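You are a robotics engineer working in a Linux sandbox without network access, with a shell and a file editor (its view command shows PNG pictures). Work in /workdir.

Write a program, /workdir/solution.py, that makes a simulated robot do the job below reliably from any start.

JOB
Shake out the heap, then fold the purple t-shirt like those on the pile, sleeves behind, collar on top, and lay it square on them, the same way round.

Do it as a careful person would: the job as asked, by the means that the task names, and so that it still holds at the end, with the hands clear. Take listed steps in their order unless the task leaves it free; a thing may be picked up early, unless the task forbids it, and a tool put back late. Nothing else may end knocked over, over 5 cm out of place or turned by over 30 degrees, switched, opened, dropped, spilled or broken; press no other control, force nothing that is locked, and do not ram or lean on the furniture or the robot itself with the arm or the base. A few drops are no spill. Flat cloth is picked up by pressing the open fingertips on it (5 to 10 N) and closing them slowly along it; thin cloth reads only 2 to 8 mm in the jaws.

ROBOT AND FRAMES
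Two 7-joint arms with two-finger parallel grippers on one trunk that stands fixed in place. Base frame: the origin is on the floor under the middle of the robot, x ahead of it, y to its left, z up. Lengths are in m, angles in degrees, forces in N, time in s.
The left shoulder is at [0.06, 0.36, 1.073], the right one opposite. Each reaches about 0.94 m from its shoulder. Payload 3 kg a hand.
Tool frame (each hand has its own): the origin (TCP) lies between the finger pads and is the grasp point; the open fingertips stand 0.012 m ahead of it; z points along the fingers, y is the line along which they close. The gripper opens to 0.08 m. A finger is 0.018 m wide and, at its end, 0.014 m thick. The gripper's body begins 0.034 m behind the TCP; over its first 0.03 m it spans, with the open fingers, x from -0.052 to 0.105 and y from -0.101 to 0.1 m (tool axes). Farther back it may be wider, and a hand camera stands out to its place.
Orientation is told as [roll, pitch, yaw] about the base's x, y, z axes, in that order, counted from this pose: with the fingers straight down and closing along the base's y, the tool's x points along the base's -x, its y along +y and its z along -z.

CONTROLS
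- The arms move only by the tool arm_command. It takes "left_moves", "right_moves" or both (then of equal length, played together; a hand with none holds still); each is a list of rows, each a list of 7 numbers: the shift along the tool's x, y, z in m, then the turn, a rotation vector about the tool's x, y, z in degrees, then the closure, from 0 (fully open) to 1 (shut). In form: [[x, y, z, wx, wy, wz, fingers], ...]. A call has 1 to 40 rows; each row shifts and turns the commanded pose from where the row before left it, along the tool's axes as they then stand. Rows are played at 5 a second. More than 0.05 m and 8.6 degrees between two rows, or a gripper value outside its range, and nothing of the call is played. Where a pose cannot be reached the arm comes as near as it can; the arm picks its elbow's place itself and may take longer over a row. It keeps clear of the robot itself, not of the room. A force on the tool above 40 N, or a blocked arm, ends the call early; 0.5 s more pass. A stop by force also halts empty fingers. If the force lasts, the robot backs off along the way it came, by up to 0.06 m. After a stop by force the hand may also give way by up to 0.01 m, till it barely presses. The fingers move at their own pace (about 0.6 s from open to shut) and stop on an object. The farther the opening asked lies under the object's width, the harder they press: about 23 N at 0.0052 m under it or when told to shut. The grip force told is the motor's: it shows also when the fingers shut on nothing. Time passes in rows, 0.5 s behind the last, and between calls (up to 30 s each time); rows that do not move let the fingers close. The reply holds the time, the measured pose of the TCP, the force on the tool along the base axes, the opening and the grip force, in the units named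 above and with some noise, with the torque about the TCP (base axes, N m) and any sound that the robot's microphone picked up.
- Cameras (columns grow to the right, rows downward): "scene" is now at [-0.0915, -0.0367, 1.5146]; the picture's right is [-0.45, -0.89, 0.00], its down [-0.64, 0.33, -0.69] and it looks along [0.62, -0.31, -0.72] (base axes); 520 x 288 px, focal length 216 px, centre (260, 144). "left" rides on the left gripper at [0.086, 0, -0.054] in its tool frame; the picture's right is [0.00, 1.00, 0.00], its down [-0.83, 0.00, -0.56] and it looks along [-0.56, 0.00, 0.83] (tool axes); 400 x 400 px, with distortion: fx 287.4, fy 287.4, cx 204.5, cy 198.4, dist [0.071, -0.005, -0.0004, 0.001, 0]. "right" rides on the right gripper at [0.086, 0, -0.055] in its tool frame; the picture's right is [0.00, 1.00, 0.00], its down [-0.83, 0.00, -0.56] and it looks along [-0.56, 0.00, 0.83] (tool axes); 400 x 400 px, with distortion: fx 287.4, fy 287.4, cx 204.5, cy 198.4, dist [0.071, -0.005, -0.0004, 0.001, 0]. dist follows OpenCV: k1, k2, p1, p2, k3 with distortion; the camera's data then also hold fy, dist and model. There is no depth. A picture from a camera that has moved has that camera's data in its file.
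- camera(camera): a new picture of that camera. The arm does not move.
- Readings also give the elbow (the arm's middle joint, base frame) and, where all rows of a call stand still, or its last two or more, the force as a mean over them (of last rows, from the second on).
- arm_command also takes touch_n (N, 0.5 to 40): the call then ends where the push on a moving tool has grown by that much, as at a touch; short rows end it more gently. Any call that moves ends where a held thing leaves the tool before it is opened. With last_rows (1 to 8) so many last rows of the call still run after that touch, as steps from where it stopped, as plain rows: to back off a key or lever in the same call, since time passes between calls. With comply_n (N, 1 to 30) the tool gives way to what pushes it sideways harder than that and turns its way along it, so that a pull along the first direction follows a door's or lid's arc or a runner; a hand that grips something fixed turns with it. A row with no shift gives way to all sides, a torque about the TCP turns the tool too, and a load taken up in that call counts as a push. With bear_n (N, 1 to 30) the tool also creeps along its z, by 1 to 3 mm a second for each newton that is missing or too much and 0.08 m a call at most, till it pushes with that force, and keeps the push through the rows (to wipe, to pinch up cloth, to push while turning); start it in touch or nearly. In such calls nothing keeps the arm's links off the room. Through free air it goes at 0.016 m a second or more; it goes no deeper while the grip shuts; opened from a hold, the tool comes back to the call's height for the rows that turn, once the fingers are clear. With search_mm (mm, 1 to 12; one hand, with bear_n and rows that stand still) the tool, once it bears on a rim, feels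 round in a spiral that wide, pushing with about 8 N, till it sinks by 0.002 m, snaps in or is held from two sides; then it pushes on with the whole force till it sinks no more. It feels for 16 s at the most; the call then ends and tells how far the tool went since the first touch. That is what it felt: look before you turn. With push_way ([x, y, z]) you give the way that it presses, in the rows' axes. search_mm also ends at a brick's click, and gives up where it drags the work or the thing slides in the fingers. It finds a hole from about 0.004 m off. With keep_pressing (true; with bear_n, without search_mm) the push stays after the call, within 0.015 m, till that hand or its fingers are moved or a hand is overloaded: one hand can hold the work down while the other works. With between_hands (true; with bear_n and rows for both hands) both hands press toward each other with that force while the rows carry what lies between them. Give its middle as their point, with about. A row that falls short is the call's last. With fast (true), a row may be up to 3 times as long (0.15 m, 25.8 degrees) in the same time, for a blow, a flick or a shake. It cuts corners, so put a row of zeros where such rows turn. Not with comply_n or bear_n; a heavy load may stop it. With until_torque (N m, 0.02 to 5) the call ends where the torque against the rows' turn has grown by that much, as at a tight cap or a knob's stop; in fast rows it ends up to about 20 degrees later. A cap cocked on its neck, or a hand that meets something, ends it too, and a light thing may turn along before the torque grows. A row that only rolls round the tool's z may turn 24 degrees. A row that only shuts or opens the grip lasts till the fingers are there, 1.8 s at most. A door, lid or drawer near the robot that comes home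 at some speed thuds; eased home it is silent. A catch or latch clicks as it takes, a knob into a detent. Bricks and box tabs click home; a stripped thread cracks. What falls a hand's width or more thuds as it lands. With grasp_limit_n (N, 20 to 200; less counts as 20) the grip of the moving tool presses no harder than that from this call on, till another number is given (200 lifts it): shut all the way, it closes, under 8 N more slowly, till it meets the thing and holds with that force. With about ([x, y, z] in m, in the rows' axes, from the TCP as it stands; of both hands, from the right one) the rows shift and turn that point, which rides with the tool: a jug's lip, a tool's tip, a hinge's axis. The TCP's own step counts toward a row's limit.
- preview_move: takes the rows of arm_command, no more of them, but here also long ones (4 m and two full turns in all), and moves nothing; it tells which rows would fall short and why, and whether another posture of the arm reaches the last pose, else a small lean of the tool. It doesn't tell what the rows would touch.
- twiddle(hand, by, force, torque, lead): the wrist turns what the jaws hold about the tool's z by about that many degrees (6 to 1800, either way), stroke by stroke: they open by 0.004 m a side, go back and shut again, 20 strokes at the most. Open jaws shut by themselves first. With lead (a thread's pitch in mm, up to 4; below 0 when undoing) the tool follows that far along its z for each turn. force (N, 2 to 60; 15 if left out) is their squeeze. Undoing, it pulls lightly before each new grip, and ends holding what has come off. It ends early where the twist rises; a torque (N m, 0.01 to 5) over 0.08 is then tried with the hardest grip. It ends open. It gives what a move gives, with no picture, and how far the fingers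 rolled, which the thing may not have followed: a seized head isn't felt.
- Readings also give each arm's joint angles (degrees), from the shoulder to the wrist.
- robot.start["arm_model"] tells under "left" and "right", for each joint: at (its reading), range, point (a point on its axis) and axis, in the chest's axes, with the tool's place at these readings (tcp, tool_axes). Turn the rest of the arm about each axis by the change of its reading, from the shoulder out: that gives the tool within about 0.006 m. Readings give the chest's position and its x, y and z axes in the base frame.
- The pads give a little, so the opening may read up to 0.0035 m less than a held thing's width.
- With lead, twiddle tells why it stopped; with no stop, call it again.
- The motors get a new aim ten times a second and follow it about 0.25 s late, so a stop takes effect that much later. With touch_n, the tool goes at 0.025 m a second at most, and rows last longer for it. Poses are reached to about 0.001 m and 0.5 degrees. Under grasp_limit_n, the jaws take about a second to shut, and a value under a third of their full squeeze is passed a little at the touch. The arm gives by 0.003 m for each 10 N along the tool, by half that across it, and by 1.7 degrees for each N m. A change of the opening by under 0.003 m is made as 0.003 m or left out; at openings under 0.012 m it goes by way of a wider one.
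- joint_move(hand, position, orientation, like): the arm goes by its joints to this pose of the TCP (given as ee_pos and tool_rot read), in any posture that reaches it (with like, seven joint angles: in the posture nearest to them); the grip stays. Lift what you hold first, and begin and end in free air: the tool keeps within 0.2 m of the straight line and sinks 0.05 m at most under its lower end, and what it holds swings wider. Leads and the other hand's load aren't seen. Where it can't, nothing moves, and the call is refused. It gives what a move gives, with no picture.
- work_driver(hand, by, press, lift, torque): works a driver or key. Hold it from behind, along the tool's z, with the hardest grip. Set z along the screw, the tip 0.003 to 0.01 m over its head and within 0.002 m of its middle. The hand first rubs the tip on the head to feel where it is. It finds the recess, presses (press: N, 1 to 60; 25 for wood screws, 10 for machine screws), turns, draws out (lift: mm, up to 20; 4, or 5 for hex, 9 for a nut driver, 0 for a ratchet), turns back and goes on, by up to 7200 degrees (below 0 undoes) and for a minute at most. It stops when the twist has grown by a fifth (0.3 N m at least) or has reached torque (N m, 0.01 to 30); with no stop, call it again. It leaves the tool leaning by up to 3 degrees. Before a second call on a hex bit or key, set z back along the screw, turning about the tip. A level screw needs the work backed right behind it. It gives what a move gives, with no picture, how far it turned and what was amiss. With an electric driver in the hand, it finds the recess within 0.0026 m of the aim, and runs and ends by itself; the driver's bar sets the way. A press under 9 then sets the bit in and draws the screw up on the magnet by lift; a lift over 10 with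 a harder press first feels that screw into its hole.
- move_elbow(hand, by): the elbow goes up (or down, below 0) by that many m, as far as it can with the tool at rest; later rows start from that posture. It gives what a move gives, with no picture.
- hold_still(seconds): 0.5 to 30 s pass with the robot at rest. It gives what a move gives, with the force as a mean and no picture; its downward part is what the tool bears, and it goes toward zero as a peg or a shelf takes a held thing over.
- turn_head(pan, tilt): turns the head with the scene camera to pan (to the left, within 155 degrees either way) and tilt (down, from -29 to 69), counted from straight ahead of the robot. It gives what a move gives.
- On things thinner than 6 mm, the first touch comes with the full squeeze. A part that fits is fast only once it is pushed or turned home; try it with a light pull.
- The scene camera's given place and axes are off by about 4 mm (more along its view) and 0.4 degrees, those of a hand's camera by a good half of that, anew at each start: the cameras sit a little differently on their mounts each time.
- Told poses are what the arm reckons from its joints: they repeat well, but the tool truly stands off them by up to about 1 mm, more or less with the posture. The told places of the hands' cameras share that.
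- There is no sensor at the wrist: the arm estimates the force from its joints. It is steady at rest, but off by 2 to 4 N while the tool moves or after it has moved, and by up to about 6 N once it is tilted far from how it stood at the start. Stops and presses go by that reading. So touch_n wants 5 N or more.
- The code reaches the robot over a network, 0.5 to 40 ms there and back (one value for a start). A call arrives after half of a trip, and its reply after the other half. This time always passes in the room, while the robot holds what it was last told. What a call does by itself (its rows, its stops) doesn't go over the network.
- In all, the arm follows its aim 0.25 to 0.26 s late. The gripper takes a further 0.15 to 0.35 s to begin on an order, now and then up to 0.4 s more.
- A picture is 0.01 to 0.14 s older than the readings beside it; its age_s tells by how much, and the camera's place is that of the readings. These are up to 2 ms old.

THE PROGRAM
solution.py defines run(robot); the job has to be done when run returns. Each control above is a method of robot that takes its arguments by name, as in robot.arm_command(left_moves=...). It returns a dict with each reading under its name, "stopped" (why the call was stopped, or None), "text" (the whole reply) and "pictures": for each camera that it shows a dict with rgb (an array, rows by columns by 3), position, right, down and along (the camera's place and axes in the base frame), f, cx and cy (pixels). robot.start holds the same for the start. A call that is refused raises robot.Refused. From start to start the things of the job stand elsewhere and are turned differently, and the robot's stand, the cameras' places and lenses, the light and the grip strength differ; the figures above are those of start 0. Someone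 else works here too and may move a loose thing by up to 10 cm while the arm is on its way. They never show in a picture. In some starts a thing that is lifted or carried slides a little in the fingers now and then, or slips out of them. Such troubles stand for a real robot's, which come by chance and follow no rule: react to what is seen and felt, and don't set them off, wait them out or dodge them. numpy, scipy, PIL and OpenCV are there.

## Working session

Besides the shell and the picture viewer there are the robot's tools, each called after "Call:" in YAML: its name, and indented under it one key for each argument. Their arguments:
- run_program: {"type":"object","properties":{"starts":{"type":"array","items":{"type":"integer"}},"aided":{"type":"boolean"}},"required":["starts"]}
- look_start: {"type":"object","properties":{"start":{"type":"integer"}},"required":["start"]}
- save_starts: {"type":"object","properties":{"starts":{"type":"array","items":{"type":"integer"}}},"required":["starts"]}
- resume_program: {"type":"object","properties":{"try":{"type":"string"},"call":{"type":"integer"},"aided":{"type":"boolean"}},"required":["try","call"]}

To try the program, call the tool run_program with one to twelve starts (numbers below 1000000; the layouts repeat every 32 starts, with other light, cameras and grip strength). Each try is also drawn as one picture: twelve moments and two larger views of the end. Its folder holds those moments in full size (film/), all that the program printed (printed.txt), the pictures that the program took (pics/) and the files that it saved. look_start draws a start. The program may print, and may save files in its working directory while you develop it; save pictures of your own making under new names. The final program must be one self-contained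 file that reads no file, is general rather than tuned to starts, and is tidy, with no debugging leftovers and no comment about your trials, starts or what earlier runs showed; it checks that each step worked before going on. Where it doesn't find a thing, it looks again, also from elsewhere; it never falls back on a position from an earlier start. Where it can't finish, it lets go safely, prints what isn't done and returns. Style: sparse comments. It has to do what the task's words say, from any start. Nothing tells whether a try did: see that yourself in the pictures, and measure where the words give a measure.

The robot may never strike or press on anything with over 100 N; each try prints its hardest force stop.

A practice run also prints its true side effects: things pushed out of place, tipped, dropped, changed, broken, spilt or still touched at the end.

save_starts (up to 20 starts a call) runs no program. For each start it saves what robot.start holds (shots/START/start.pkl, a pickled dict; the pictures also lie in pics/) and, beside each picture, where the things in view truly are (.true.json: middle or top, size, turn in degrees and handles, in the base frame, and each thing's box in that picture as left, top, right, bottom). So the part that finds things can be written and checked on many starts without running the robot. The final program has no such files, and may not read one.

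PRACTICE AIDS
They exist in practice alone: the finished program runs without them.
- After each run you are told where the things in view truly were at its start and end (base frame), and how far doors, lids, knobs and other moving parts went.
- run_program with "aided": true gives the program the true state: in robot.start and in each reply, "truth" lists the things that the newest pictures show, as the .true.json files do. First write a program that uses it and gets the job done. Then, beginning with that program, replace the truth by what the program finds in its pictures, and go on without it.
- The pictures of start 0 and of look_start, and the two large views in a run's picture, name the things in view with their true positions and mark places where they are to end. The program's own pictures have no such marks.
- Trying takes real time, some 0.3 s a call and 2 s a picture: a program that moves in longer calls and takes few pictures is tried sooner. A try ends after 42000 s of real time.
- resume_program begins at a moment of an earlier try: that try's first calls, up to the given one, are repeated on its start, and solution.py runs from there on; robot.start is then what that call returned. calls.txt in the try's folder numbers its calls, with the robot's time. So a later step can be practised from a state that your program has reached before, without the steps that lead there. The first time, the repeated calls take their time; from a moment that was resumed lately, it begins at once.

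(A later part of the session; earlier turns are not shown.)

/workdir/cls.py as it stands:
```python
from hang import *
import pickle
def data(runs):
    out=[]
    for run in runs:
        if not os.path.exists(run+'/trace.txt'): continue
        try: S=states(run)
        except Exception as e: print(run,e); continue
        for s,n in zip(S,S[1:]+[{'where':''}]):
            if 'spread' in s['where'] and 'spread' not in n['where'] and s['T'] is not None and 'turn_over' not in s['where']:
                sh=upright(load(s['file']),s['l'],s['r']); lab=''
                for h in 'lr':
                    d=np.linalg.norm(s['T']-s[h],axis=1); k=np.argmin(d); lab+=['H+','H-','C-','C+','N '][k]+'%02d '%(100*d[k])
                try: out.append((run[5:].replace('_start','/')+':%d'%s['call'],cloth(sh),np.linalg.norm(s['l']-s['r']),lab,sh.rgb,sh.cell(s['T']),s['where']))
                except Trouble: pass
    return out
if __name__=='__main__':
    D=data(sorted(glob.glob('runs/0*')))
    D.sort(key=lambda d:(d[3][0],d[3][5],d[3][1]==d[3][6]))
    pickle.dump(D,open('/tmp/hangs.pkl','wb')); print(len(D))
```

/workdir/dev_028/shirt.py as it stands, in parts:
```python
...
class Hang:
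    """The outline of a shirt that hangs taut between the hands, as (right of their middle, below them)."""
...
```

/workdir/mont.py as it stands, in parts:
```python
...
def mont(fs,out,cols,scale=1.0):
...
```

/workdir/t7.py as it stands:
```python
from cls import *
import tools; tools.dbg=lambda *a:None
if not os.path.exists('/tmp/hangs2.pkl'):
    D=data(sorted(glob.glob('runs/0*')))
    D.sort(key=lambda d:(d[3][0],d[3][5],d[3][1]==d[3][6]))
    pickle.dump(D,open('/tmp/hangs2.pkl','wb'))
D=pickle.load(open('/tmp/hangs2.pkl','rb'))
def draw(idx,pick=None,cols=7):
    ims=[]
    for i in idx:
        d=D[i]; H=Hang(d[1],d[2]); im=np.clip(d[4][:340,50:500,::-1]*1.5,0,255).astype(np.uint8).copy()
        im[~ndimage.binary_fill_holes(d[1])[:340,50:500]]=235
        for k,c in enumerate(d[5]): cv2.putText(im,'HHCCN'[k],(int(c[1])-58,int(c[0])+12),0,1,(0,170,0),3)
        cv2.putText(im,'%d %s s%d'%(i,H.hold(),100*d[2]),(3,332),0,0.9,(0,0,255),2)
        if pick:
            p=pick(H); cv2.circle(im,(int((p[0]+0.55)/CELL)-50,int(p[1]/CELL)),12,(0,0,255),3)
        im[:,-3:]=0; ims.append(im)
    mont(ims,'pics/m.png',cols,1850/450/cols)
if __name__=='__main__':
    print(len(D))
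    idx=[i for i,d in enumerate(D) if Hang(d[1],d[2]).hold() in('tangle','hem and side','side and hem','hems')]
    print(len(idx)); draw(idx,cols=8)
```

View /workdir/pics/m.png

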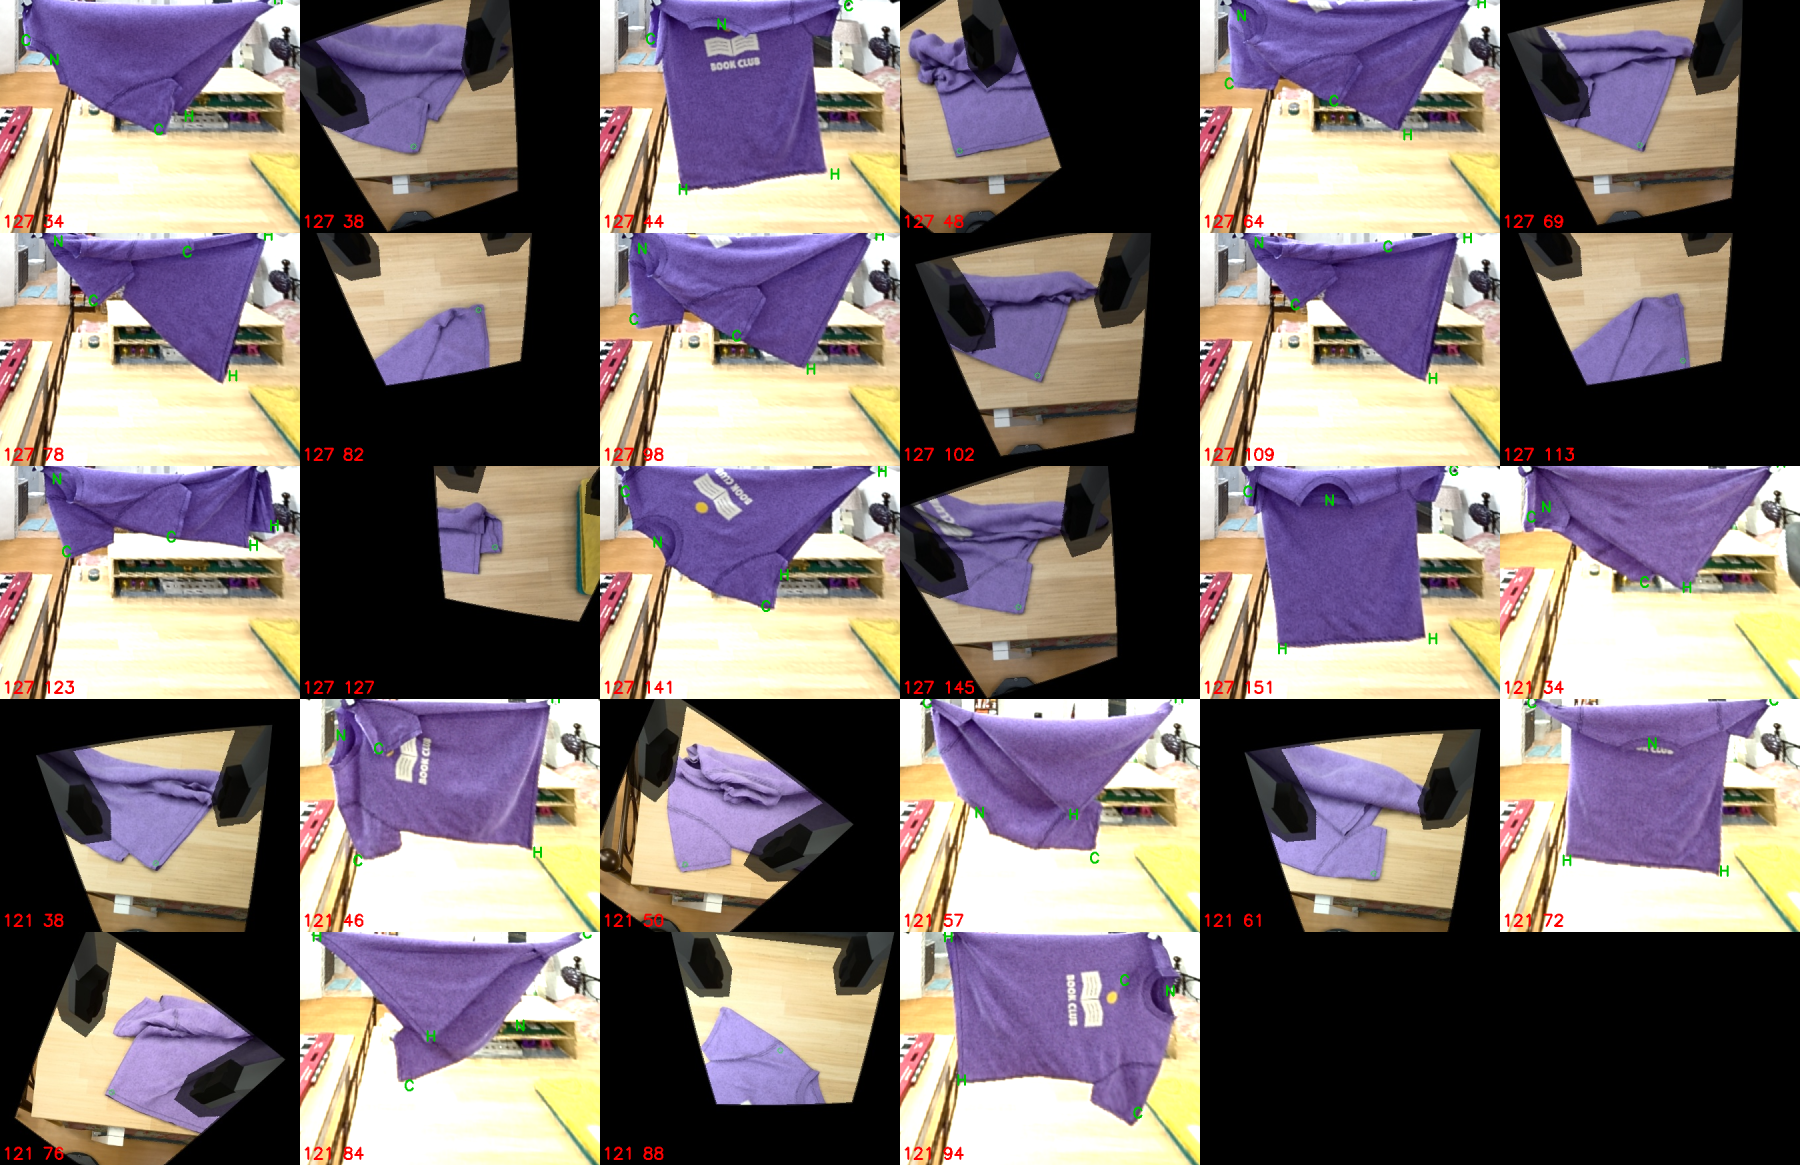

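```bash
cd /workdir && rm /tmp/hangs2.pkl && cat > t9.py <<'E'
from t7 import *
X=np.arange(-0.3,0.301,0.05)
def prof(d):
    p=Hang(d[1],d[2]).points
    return np.r_[d[2],[p[abs(p[:,0]-x)<0.012,1].max(initial=0) for x in X]]
P=np.array([prof(d) for d in D]); N={d[0]:i for i,d in enumerate(D)}
mir=lambda v:np.concatenate([v[...,:1],v[...,:0:-1]],-1)
seeds={'HS':['028/101:55','028/112:121','028/115:95','028/106:141','028/121:94','027/66:57'],
'HCf':['028/101:43','028/112:87','028/121:84','028/106:131','027/66:47'],
'HSf':['028/101:69','028/112:134','-028/121:34','-028/106:81','-027/84:68'],
'HCn':['027/76:67','028/106:171'],
'HN':['027/87:37','-028/127:64','-027/94:40','-028/127:98'],
'CC':['028/121:72','028/106:119','028/127:44','028/127:151','027/84:89'],
'HH':['027/94:132'],
'V':['027/84:45','-027/71:48','028/106:38'],
'HSx':['028/101:112','028/112:65','028/101:78'],
}
C={k:np.mean([mir(P[N[n[1:]]]) if n[0]=='-' else P[N[n]] for n in v],0) for k,v in seeds.items()}
def dist(P,c): return np.minimum(abs(P-c),0.12).mean(-1)
def assign():
    names=[k+s for k in C for s in ('','-')]; M=np.array([dist(P,mir(C[k[:-1]]) if k[-1]=='-' else C[k]) for k in names])
    return [names[i] for i in M.argmin(0)],M.min(0),np.sort(M,0)
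for it in range(3):
    A,d,_=assign()
    for k in C:
        m=[P[i] if a==k else mir(P[i]) for i,a in enumerate(A) if a.rstrip('-')==k and d[i]<0.06]
        if k in('CC','HH'): m+=[mir(x) for x in m]
        C[k]=np.round(np.median(m,0),2)
A,d,so=assign()
def show(idx,cols=12):
    ims=[]
    for i in idx:
        e=D[i]; im=np.clip(e[4][:340,50:500,::-1]*1.5,0,255).astype(np.uint8).copy(); im[~ndimage.binary_fill_holes(e[1])[:340,50:500]]=235
        for k,c in enumerate(e[5]): cv2.putText(im,'HHCCN'[k],(int(c[1])-58,int(c[0])+20),0,1.2,(0,170,0),4)
        cv2.putText(im,'%d %s %d'%(i,A[i],1000*d[i]),(3,332),0,1.4,(0,0,255),3); im[:,-3:]=0; ims.append(im)
    mont(ims,'pics/m.png',cols,1900/450/cols)
order=sorted(range(len(D)),key=lambda i:(A[i].replace('CC-','CC'),d[i]))
if __name__=='__main__':
    for k in C: print(k,(100*C[k]).round().astype(int).tolist(),sum(a==k for a in A),sum(a==k+'-' for a in A))
    show([i for i in order if d[i]>0.019],13)
E
python3 t9.py
```

```text
HS [61, 16, 43, 43, 43, 43, 43, 42, 42, 44, 50, 53, 53, 44] 22 5
HCf [76, 10, 16, 22, 42, 43, 42, 41, 40, 38, 37, 32, 27, 18] 35 22
HSf [74, 10, 18, 24, 31, 33, 34, 35, 34, 32, 29, 27, 24, 19] 9 12
HCn [56, 43, 44, 45, 46, 47, 50, 51, 59, 60, 58, 42, 4, 0] 15 2
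HN [69, 16, 32, 36, 39, 38, 35, 33, 31, 29, 26, 27, 28, 27] 8 9
CC [64, 7, 17, 50, 51, 51, 51, 51, 51, 51, 51, 50, 17, 7] 34 0
HH [42, 0, 0, 53, 55, 61, 61, 60, 61, 61, 55, 53, 0, 0] 10 0
V [74, 12, 18, 23, 27, 30, 30, 29, 24, 19, 15, 11, 9, 6] 23 4
HSx [58, 0, 2, 6, 10, 14, 18, 23, 28, 36, 44, 48, 43, 37] 5 0
```

View /workdir/pics/m.png

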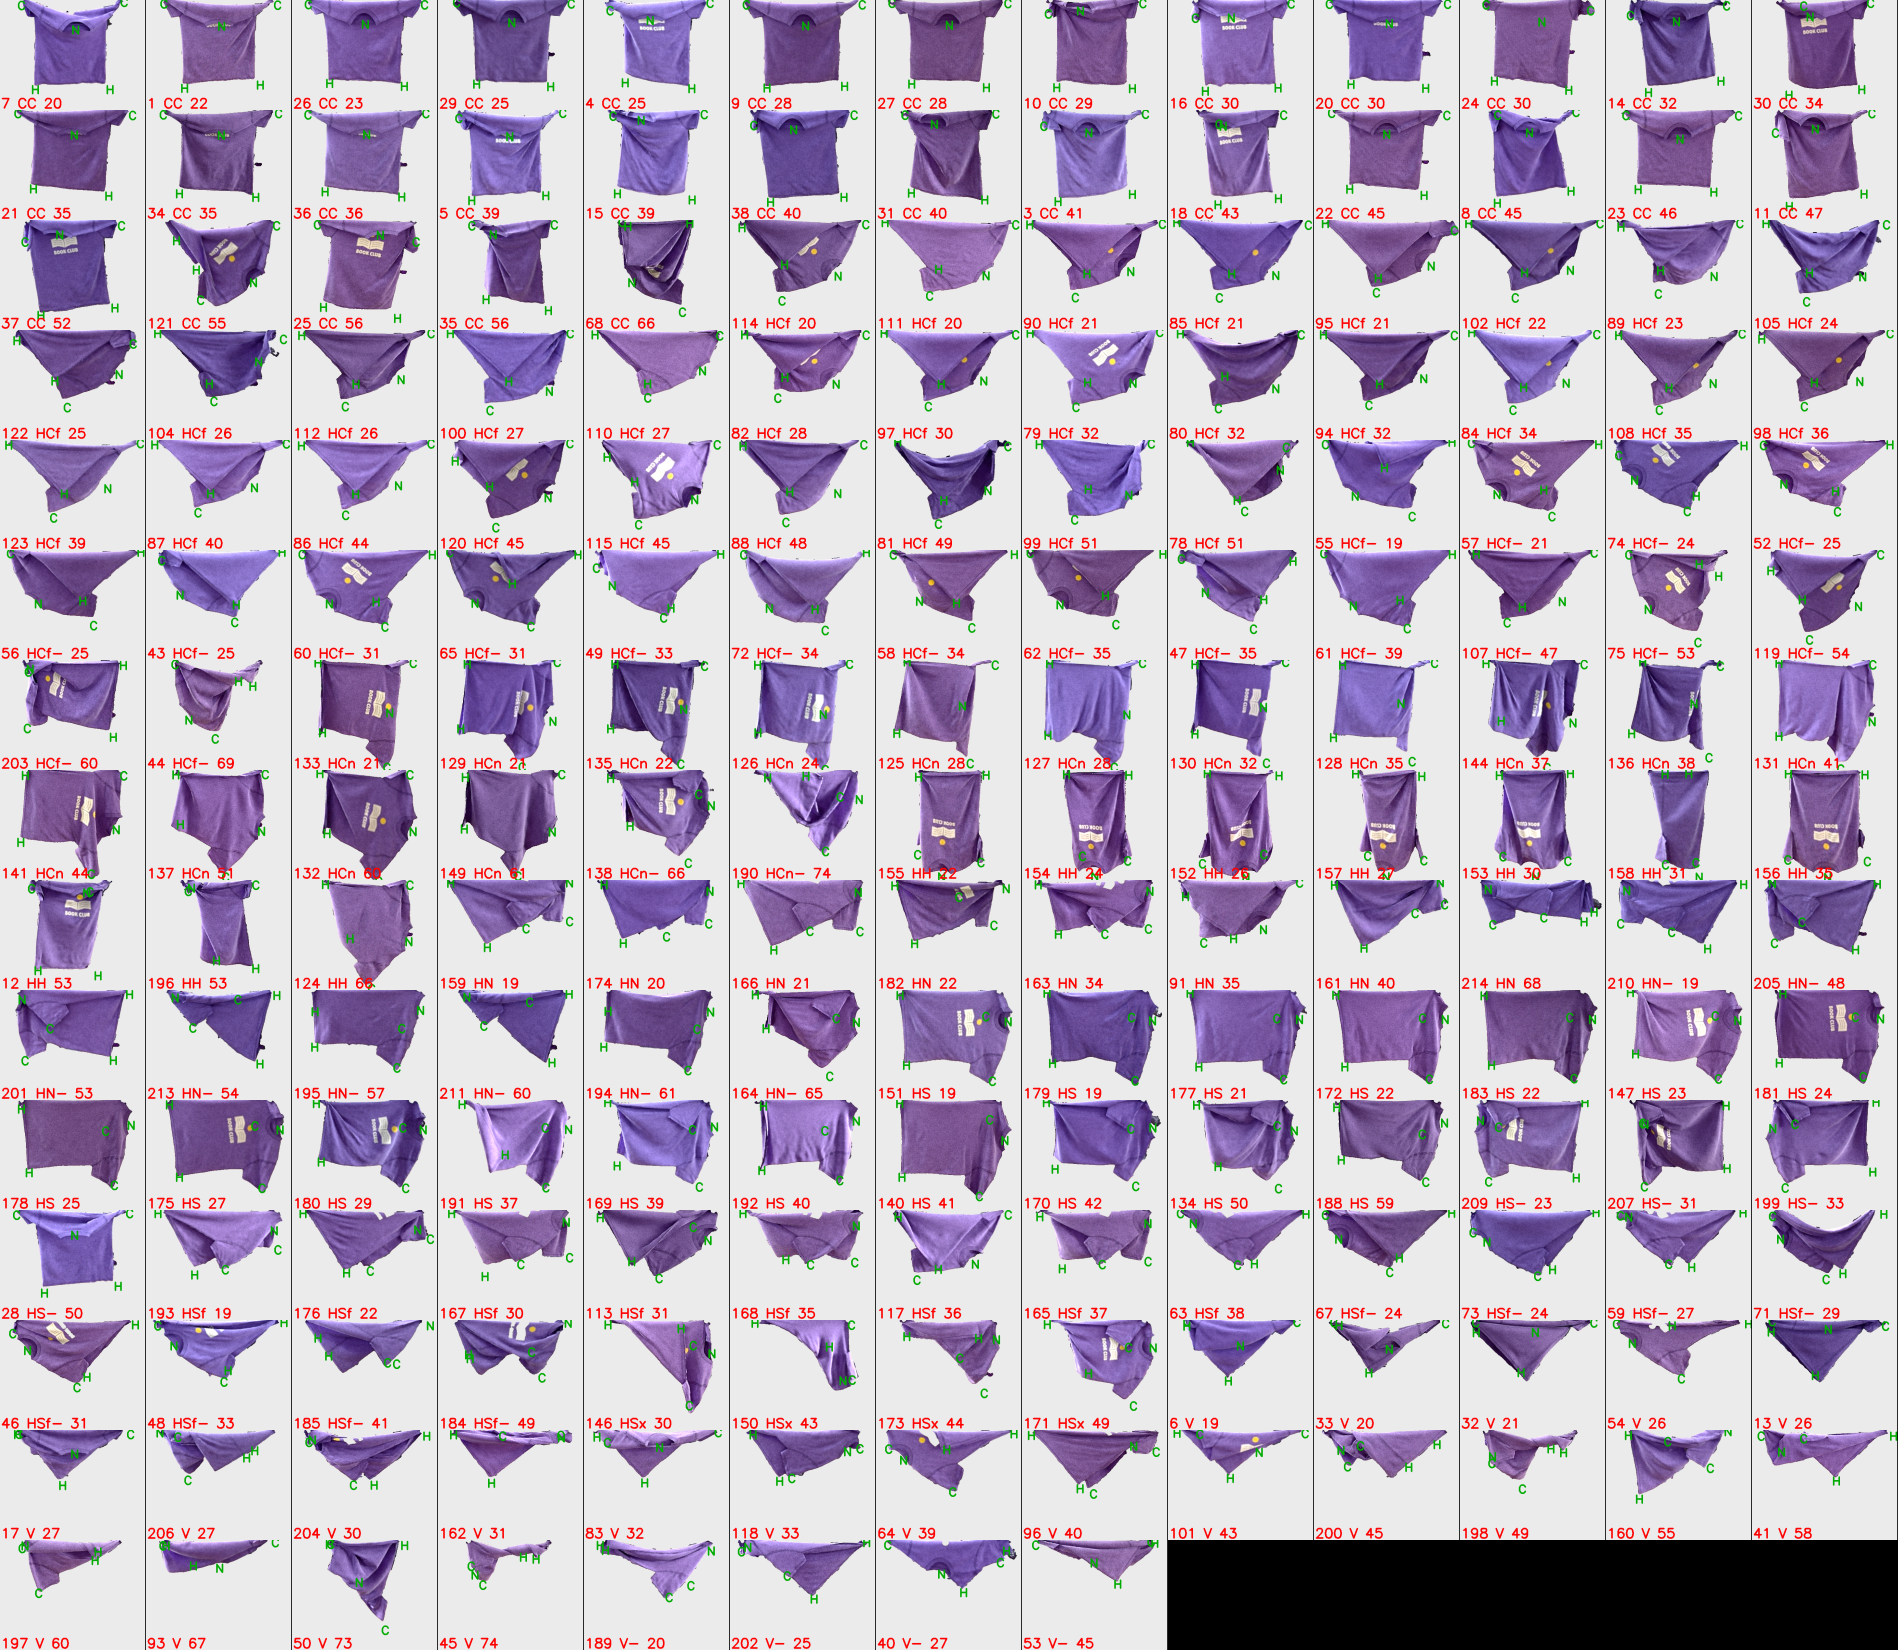

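```bash
cd /workdir && ls && wc -l dev/*.py && cat build.sh && cat dev/base.py
```

```text
__pycache__
build.sh
cls.py
dev
dev_023
dev_024
dev_026
dev_027
dev_028
ed.py
edges.py
feat.py
gaps.py
hang.py
ik.py
jaws.py
mk.sh
mock
mock.py
mont.py
ortho0.py
p1.py
pics
pinches.py
raw.py
res.py
runs
shots
show.py
sm.sh
solution.py
start0
story.py
swiv.py
t1.py
t2.py
t3.py
t4.py
t5.py
t6.py
t7.py
t8.py
t9.py
tools.py
tr.py
vs.py
   256 dev/base.py
   187 dev/base_old.py
    16 dev/col.py
    43 dev/dbg.py
    19 dev/e1.py
    59 dev/e2.py
    37 dev/e3.py
    12 dev/e4.py
   151 dev/e5.py
    31 dev/e6.py
   669 dev/job.py
   417 dev/job_old.py
    49 dev/pile.py
   117 dev/shirt.py
   103 dev/vis.py
    15 dev/x1.py
    37 dev/x2.py
    31 dev/x3.py
    23 dev/x4.py
    21 dev/x5.py
     3 dev/x6.py
    27 dev/x7.py
  2323 total
#!/bin/bash
cd /workdir
if [ "$1" = final ]; then cat dev/base.py dev/vis.py dev/shirt.py dev/pile.py dev/job.py | grep -v '#D$' > solution.py
else cat dev/base.py dev/vis.py dev/shirt.py dev/pile.py dev/job.py dev/dbg.py $1 > solution.py; fi
python3 -m py_compile solution.py
import contextlib

import cv2
import numpy as np
from scipy import ndimage, optimize
from scipy.spatial.transform import Rotation as Rot

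HANDS = ("left", "right")
OTHER = {"left": "right", "right": "left"}
SIDE = {"left": 1.0, "right": -1.0}
SHOULDER = {h: np.array([0.06, 0.36 * SIDE[h], 1.073]) for h in HANDS}
DOWN = np.diag([-1.0, 1.0, -1.0])
UP = np.array([0.0, 0.0, 1.0])
TIP = 0.012
CELL = 0.002
REACH = 0.695
PATIENCE = 1200
PILE = np.array([0.345, 0.275])
BEND = (300, 260)
PALM = np.array([(x, y, -0.034) for x, side in ((-0.052, 0.025), (-0.03, 0.101), (0.03, 0.101), (0.07, 0.025), (0.105, 0.025))
                 for y in np.linspace(-side, side, 9)])


class Trouble(Exception):
    pass


def unit(v):
    v = np.asarray(v, float)
    return v / (np.linalg.norm(v) + 1e-12)


def at(xy, z):
    return np.array([xy[0], xy[1], z], float)


def way(degrees):
    return np.array([np.cos(np.radians(degrees)), np.sin(np.radians(degrees))])


def bearing(v):
    return float(np.degrees(np.arctan2(v[1], v[0])))


def wrap(degrees):
    return (degrees + 180.0) % 360.0 - 180.0


def rpy(roll=0, pitch=0, yaw=0):
    return Rot.from_euler("xyz", [roll, pitch, yaw], degrees=True).as_matrix() @ DOWN


def aim(heading, tilt=0.0, roll=0.0):
    """Fingers raised by tilt from straight down toward heading, then rolled about themselves."""
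    return Rot.from_euler("zyz", [roll, -tilt, heading], degrees=True).as_matrix() @ DOWN


def azimuth(hand, p):
    return bearing(np.asarray(p)[:2] - SHOULDER[hand][:2])


def stretch(hand, p, R):
    """Distance from the shoulder to the wrist for this pose of the tool."""
    v = np.asarray(p) - 0.207 * R[..., 2] - SHOULDER[hand]
    along = np.sum(v * R[..., 2], -1)
    return np.hypot(along, np.sqrt(abs(np.sum(v * v, -1) - along ** 2)) - 0.088)


def lean(hand, p, R, reach=REACH):
    """R, leant outward from the shoulder as little as brings p within reach."""
    if stretch(hand, p, R) <= reach:
        return R
    axis = at(way(azimuth(hand, p) - 90), 0)
    options = Rot.from_rotvec(np.radians(np.arange(110))[:, None] * axis).as_matrix() @ R
    lengths = stretch(hand, p, options)
    return options[np.argmax((lengths <= reach) | (np.diff(lengths, append=9) > -0.0003))]


def wrist_turn(hand, p, heading):
    """How far this heading turns the last joint from the middle of its range."""
    return wrap(heading - azimuth(hand, p) + 45 * SIDE[hand])


def to_angles(hand, p, R):
    """The swing of the fingers from straight down (two numbers) and their heading, unwrapped for the wrist."""
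    swing = unit(np.cross(-UP, R[:, 2])) * np.degrees(np.arccos(np.clip(-R[2, 2], -1, 1)))
    heading = bearing(-Rot.from_rotvec(-swing, degrees=True).apply(R[:, 0]))
    return at(swing, wrist_turn(hand, p, heading) + azimuth(hand, p) - 45 * SIDE[hand])


def from_angles(angles):
    return Rot.from_rotvec(at(angles, 0), degrees=True).as_matrix() @ aim(angles[2])


class Frame:
    """Level axes: the first runs along heading, the second to the right of it."""

    def __init__(self, origin, heading):
        self.origin, self.heading = np.asarray(origin, float)[:2], heading
        self.axes = np.array([way(heading), way(heading - 90)])

    def place(self, points):
        return self.origin + np.asarray(points, float) @ self.axes

    def local(self, points):
        return (np.asarray(points, float)[..., :2] - self.origin) @ self.axes.T


def project(pic, points):
    d = np.asarray(points, float) - pic["position"]
    z = np.maximum(d @ pic["along"], 1e-3)
    x, y = d @ pic["right"] / z, d @ pic["down"] / z
    if "dist" in pic:
        k1, k2, p1, p2, _ = pic["dist"]
        r = np.minimum(x * x + y * y, 3.0)
        k = 1 + k1 * r + k2 * r * r
        x, y = x * k + 2 * p1 * x * y + p2 * (r + 2 * x * x), y * k + p1 * (r + 2 * y * y) + 2 * p2 * x * y
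    return np.stack([pic["cx"] + pic["f"] * x, pic["cy"] + pic.get("fy", pic["f"]) * y], -1)


def rays(pic, pixels):
    uv = np.asarray(pixels, float).reshape(-1, 1, 2)
    K = np.array([[pic["f"], 0, pic["cx"]], [0, pic.get("fy", pic["f"]), pic["cy"]], [0, 0, 1]])
    n = cv2.undistortPoints(uv, K, np.asarray(pic.get("dist", np.zeros(5)), float)).reshape(-1, 2)
    d = n[:, :1] * pic["right"] + n[:, 1:] * pic["down"] + pic["along"]
    return d / np.linalg.norm(d, axis=1, keepdims=True)


def on_plane(pic, pixels, point, normal=UP):
    d = rays(pic, pixels)
    return pic["position"] + d * (np.dot(point - pic["position"], normal) / (d @ normal))[:, None]


def purple(rgb):
    r, g, b = np.moveaxis(cv2.GaussianBlur(rgb, (3, 3), 0).astype(np.float32) + 4, -1, 0)
    return (b > 1.13 * g) & (r > 0.98 * g) & (r < 1.15 * b)


def largest(mask):
    labels, n = ndimage.label(mask)
    if n == 0:
        return mask
    return labels == 1 + np.argmax(np.bincount(labels.ravel())[1:])


def pixels(mask):
    return np.argwhere(mask)[:, ::-1].astype(float)


class Arms:
    def __init__(self, robot):
        self.robot = robot
        self.state = dict(robot.start)
        self.closure = {h: 1.0 if self.width(h) < 0.025 else 1 - self.width(h) / 0.08 for h in HANDS}

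    def note(self, reply):
        self.state.update(reply)
        return reply

    def pos(self, hand):
        return np.array(self.state[hand + "_ee_pos"], float)

    def rot(self, hand):
        return rpy(*self.state[hand + "_tool_rot"])

    def width(self, hand):
        return self.state[hand + "_width"]

    def span(self):
        return np.linalg.norm(self.pos("left") - self.pos("right"))

    def force(self, hand):
        return np.array(self.state[hand + "_contact_force"], float)

    def look(self, camera):
        pic = dict(self.note(self.robot.camera(camera=camera))["pictures"][camera])
        if camera in HANDS:
            pic["fingers"] = finger_corners(self.pos(camera), self.rot(camera), self.width(camera))
        return pic

    def play(self, tracks, **options):
        """Plays a list of (position, rotation, closure) for each hand, five a second, and checks the arrival."""
        rows = {}
        for hand, track in tracks.items():
            p, R = self.pos(hand), self.rot(hand)
            rows[hand] = []
            for q, S, closure in track:
                turn = Rot.from_matrix(R.T @ S).as_rotvec(degrees=True)
                rows[hand].append([*map(float, R.T @ (q - p)), *map(float, turn), float(np.clip(closure, 0, 1))])
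                if np.linalg.norm(q - p) > 0.049 or np.linalg.norm(turn) > 8.5:
                    options["fast"] = True
                p, R = q, S
                self.closure[hand] = closure
        for i in range(0, len(next(iter(rows.values()))), 40):
            reply = self.note(self.robot.arm_command(**{h + "_moves": r[i:i + 40] for h, r in rows.items()}, **options))
            if "touch_n" in options:
                return reply
            if reply["stopped"]:
                raise Trouble(reply["stopped"])
            for hand, track in tracks.items():
                miss = self.pos(hand) - track[:i + 40][-1][0]
                if np.linalg.norm(miss) > (0.05 if "bear_n" in options else 0.025):
                    raise Trouble(f"the {hand} hand fell short")
        return reply

    def path(self, *legs, **options):
        """Each leg gives (position, rotation, closure) for its hands; what is left out stays."""
        hands = [h for h in HANDS if any(h in leg for leg in legs)]
        now = {h: (self.pos(h), self.rot(h), self.closure[h]) for h in hands}
        tracks = {h: [] for h in hands}
        for leg in legs:
            count, ends = leg.get("rows", 1), {}
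            for h in hands:
                goal = [old if new is None else new for old, new in zip(now[h], [*leg.get(h, ()), None, None, None])]
                ends[h] = [np.r_[p, to_angles(h, p, R), c] for p, R, c in (now[h], goal)]
                change = ends[h][1] - ends[h][0]
                count = max(count, 5 * np.linalg.norm(change[:3]) / leg.get("speed", 0.4),
                            5 * np.linalg.norm(change[3:6]) / leg.get("spin", 75.0))
            share = np.linspace(0, 1, int(np.ceil(count)) + 1)[1:]
            eased = share - leg.get("ease", 0.6) * np.sin(2 * np.pi * share) / (2 * np.pi)
            for h, (first, last) in ends.items():
                tracks[h] += [(v[:3], lean(h, v[:3], from_angles(v[3:6]), REACH + 0.012), v[6])
                              for v in first + eased[:, None] * (last - first)]
                now[h] = tracks[h][-1]
        return self.play(tracks, **options)

    def raise_elbows(self):
        """Brings back an elbow that has swung out to the side."""
        for hand in HANDS:
            wrist = self.pos(hand) - 0.207 * self.rot(hand)[:, 2]
            if abs((self.state[hand + "_elbow"] - SHOULDER[hand])[:2] @ way(azimuth(hand, wrist) + 90)) > 0.09:
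                try:
                    self.note(self.robot.move_elbow(hand=hand, by=0.3))
                except self.robot.Refused:
                    dbg("elbow refused", sys.exc_info()[1])  #D
                    pass

    def unwind(self, hand, swing=0, slack=22):
        """Gives an empty arm its plain posture back, the upper arm twisted outward by swing."""
        angles = self.state[hand + "_joint angles"]
        if abs(angles[2] - swing) > slack:
            like = [-SIDE[hand] * azimuth(hand, self.pos(hand)) - swing, 0, swing, angles[3], 0, *angles[5:]]
            try:
                self.note(self.robot.joint_move(hand=hand, position=self.state[hand + "_ee_pos"],
                                                orientation=self.state[hand + "_tool_rot"], like=like))
            except self.robot.Refused:
                dbg("unwind refused", sys.exc_info()[1])  #D
                pass

    def move(self, **leg):
        return self.path(leg)

    def grip(self, hands, closures, **options):
        """Steps the fingers through the closures; the tool rocks a little so that no row waits for them."""
        return self.play({h: [(self.pos(h) + 0.001 * self.rot(h)[:, 0] * ((i + 1) % 2), self.rot(h), c)
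                              for i, c in enumerate(closures)] for h in hands}, **options)
```

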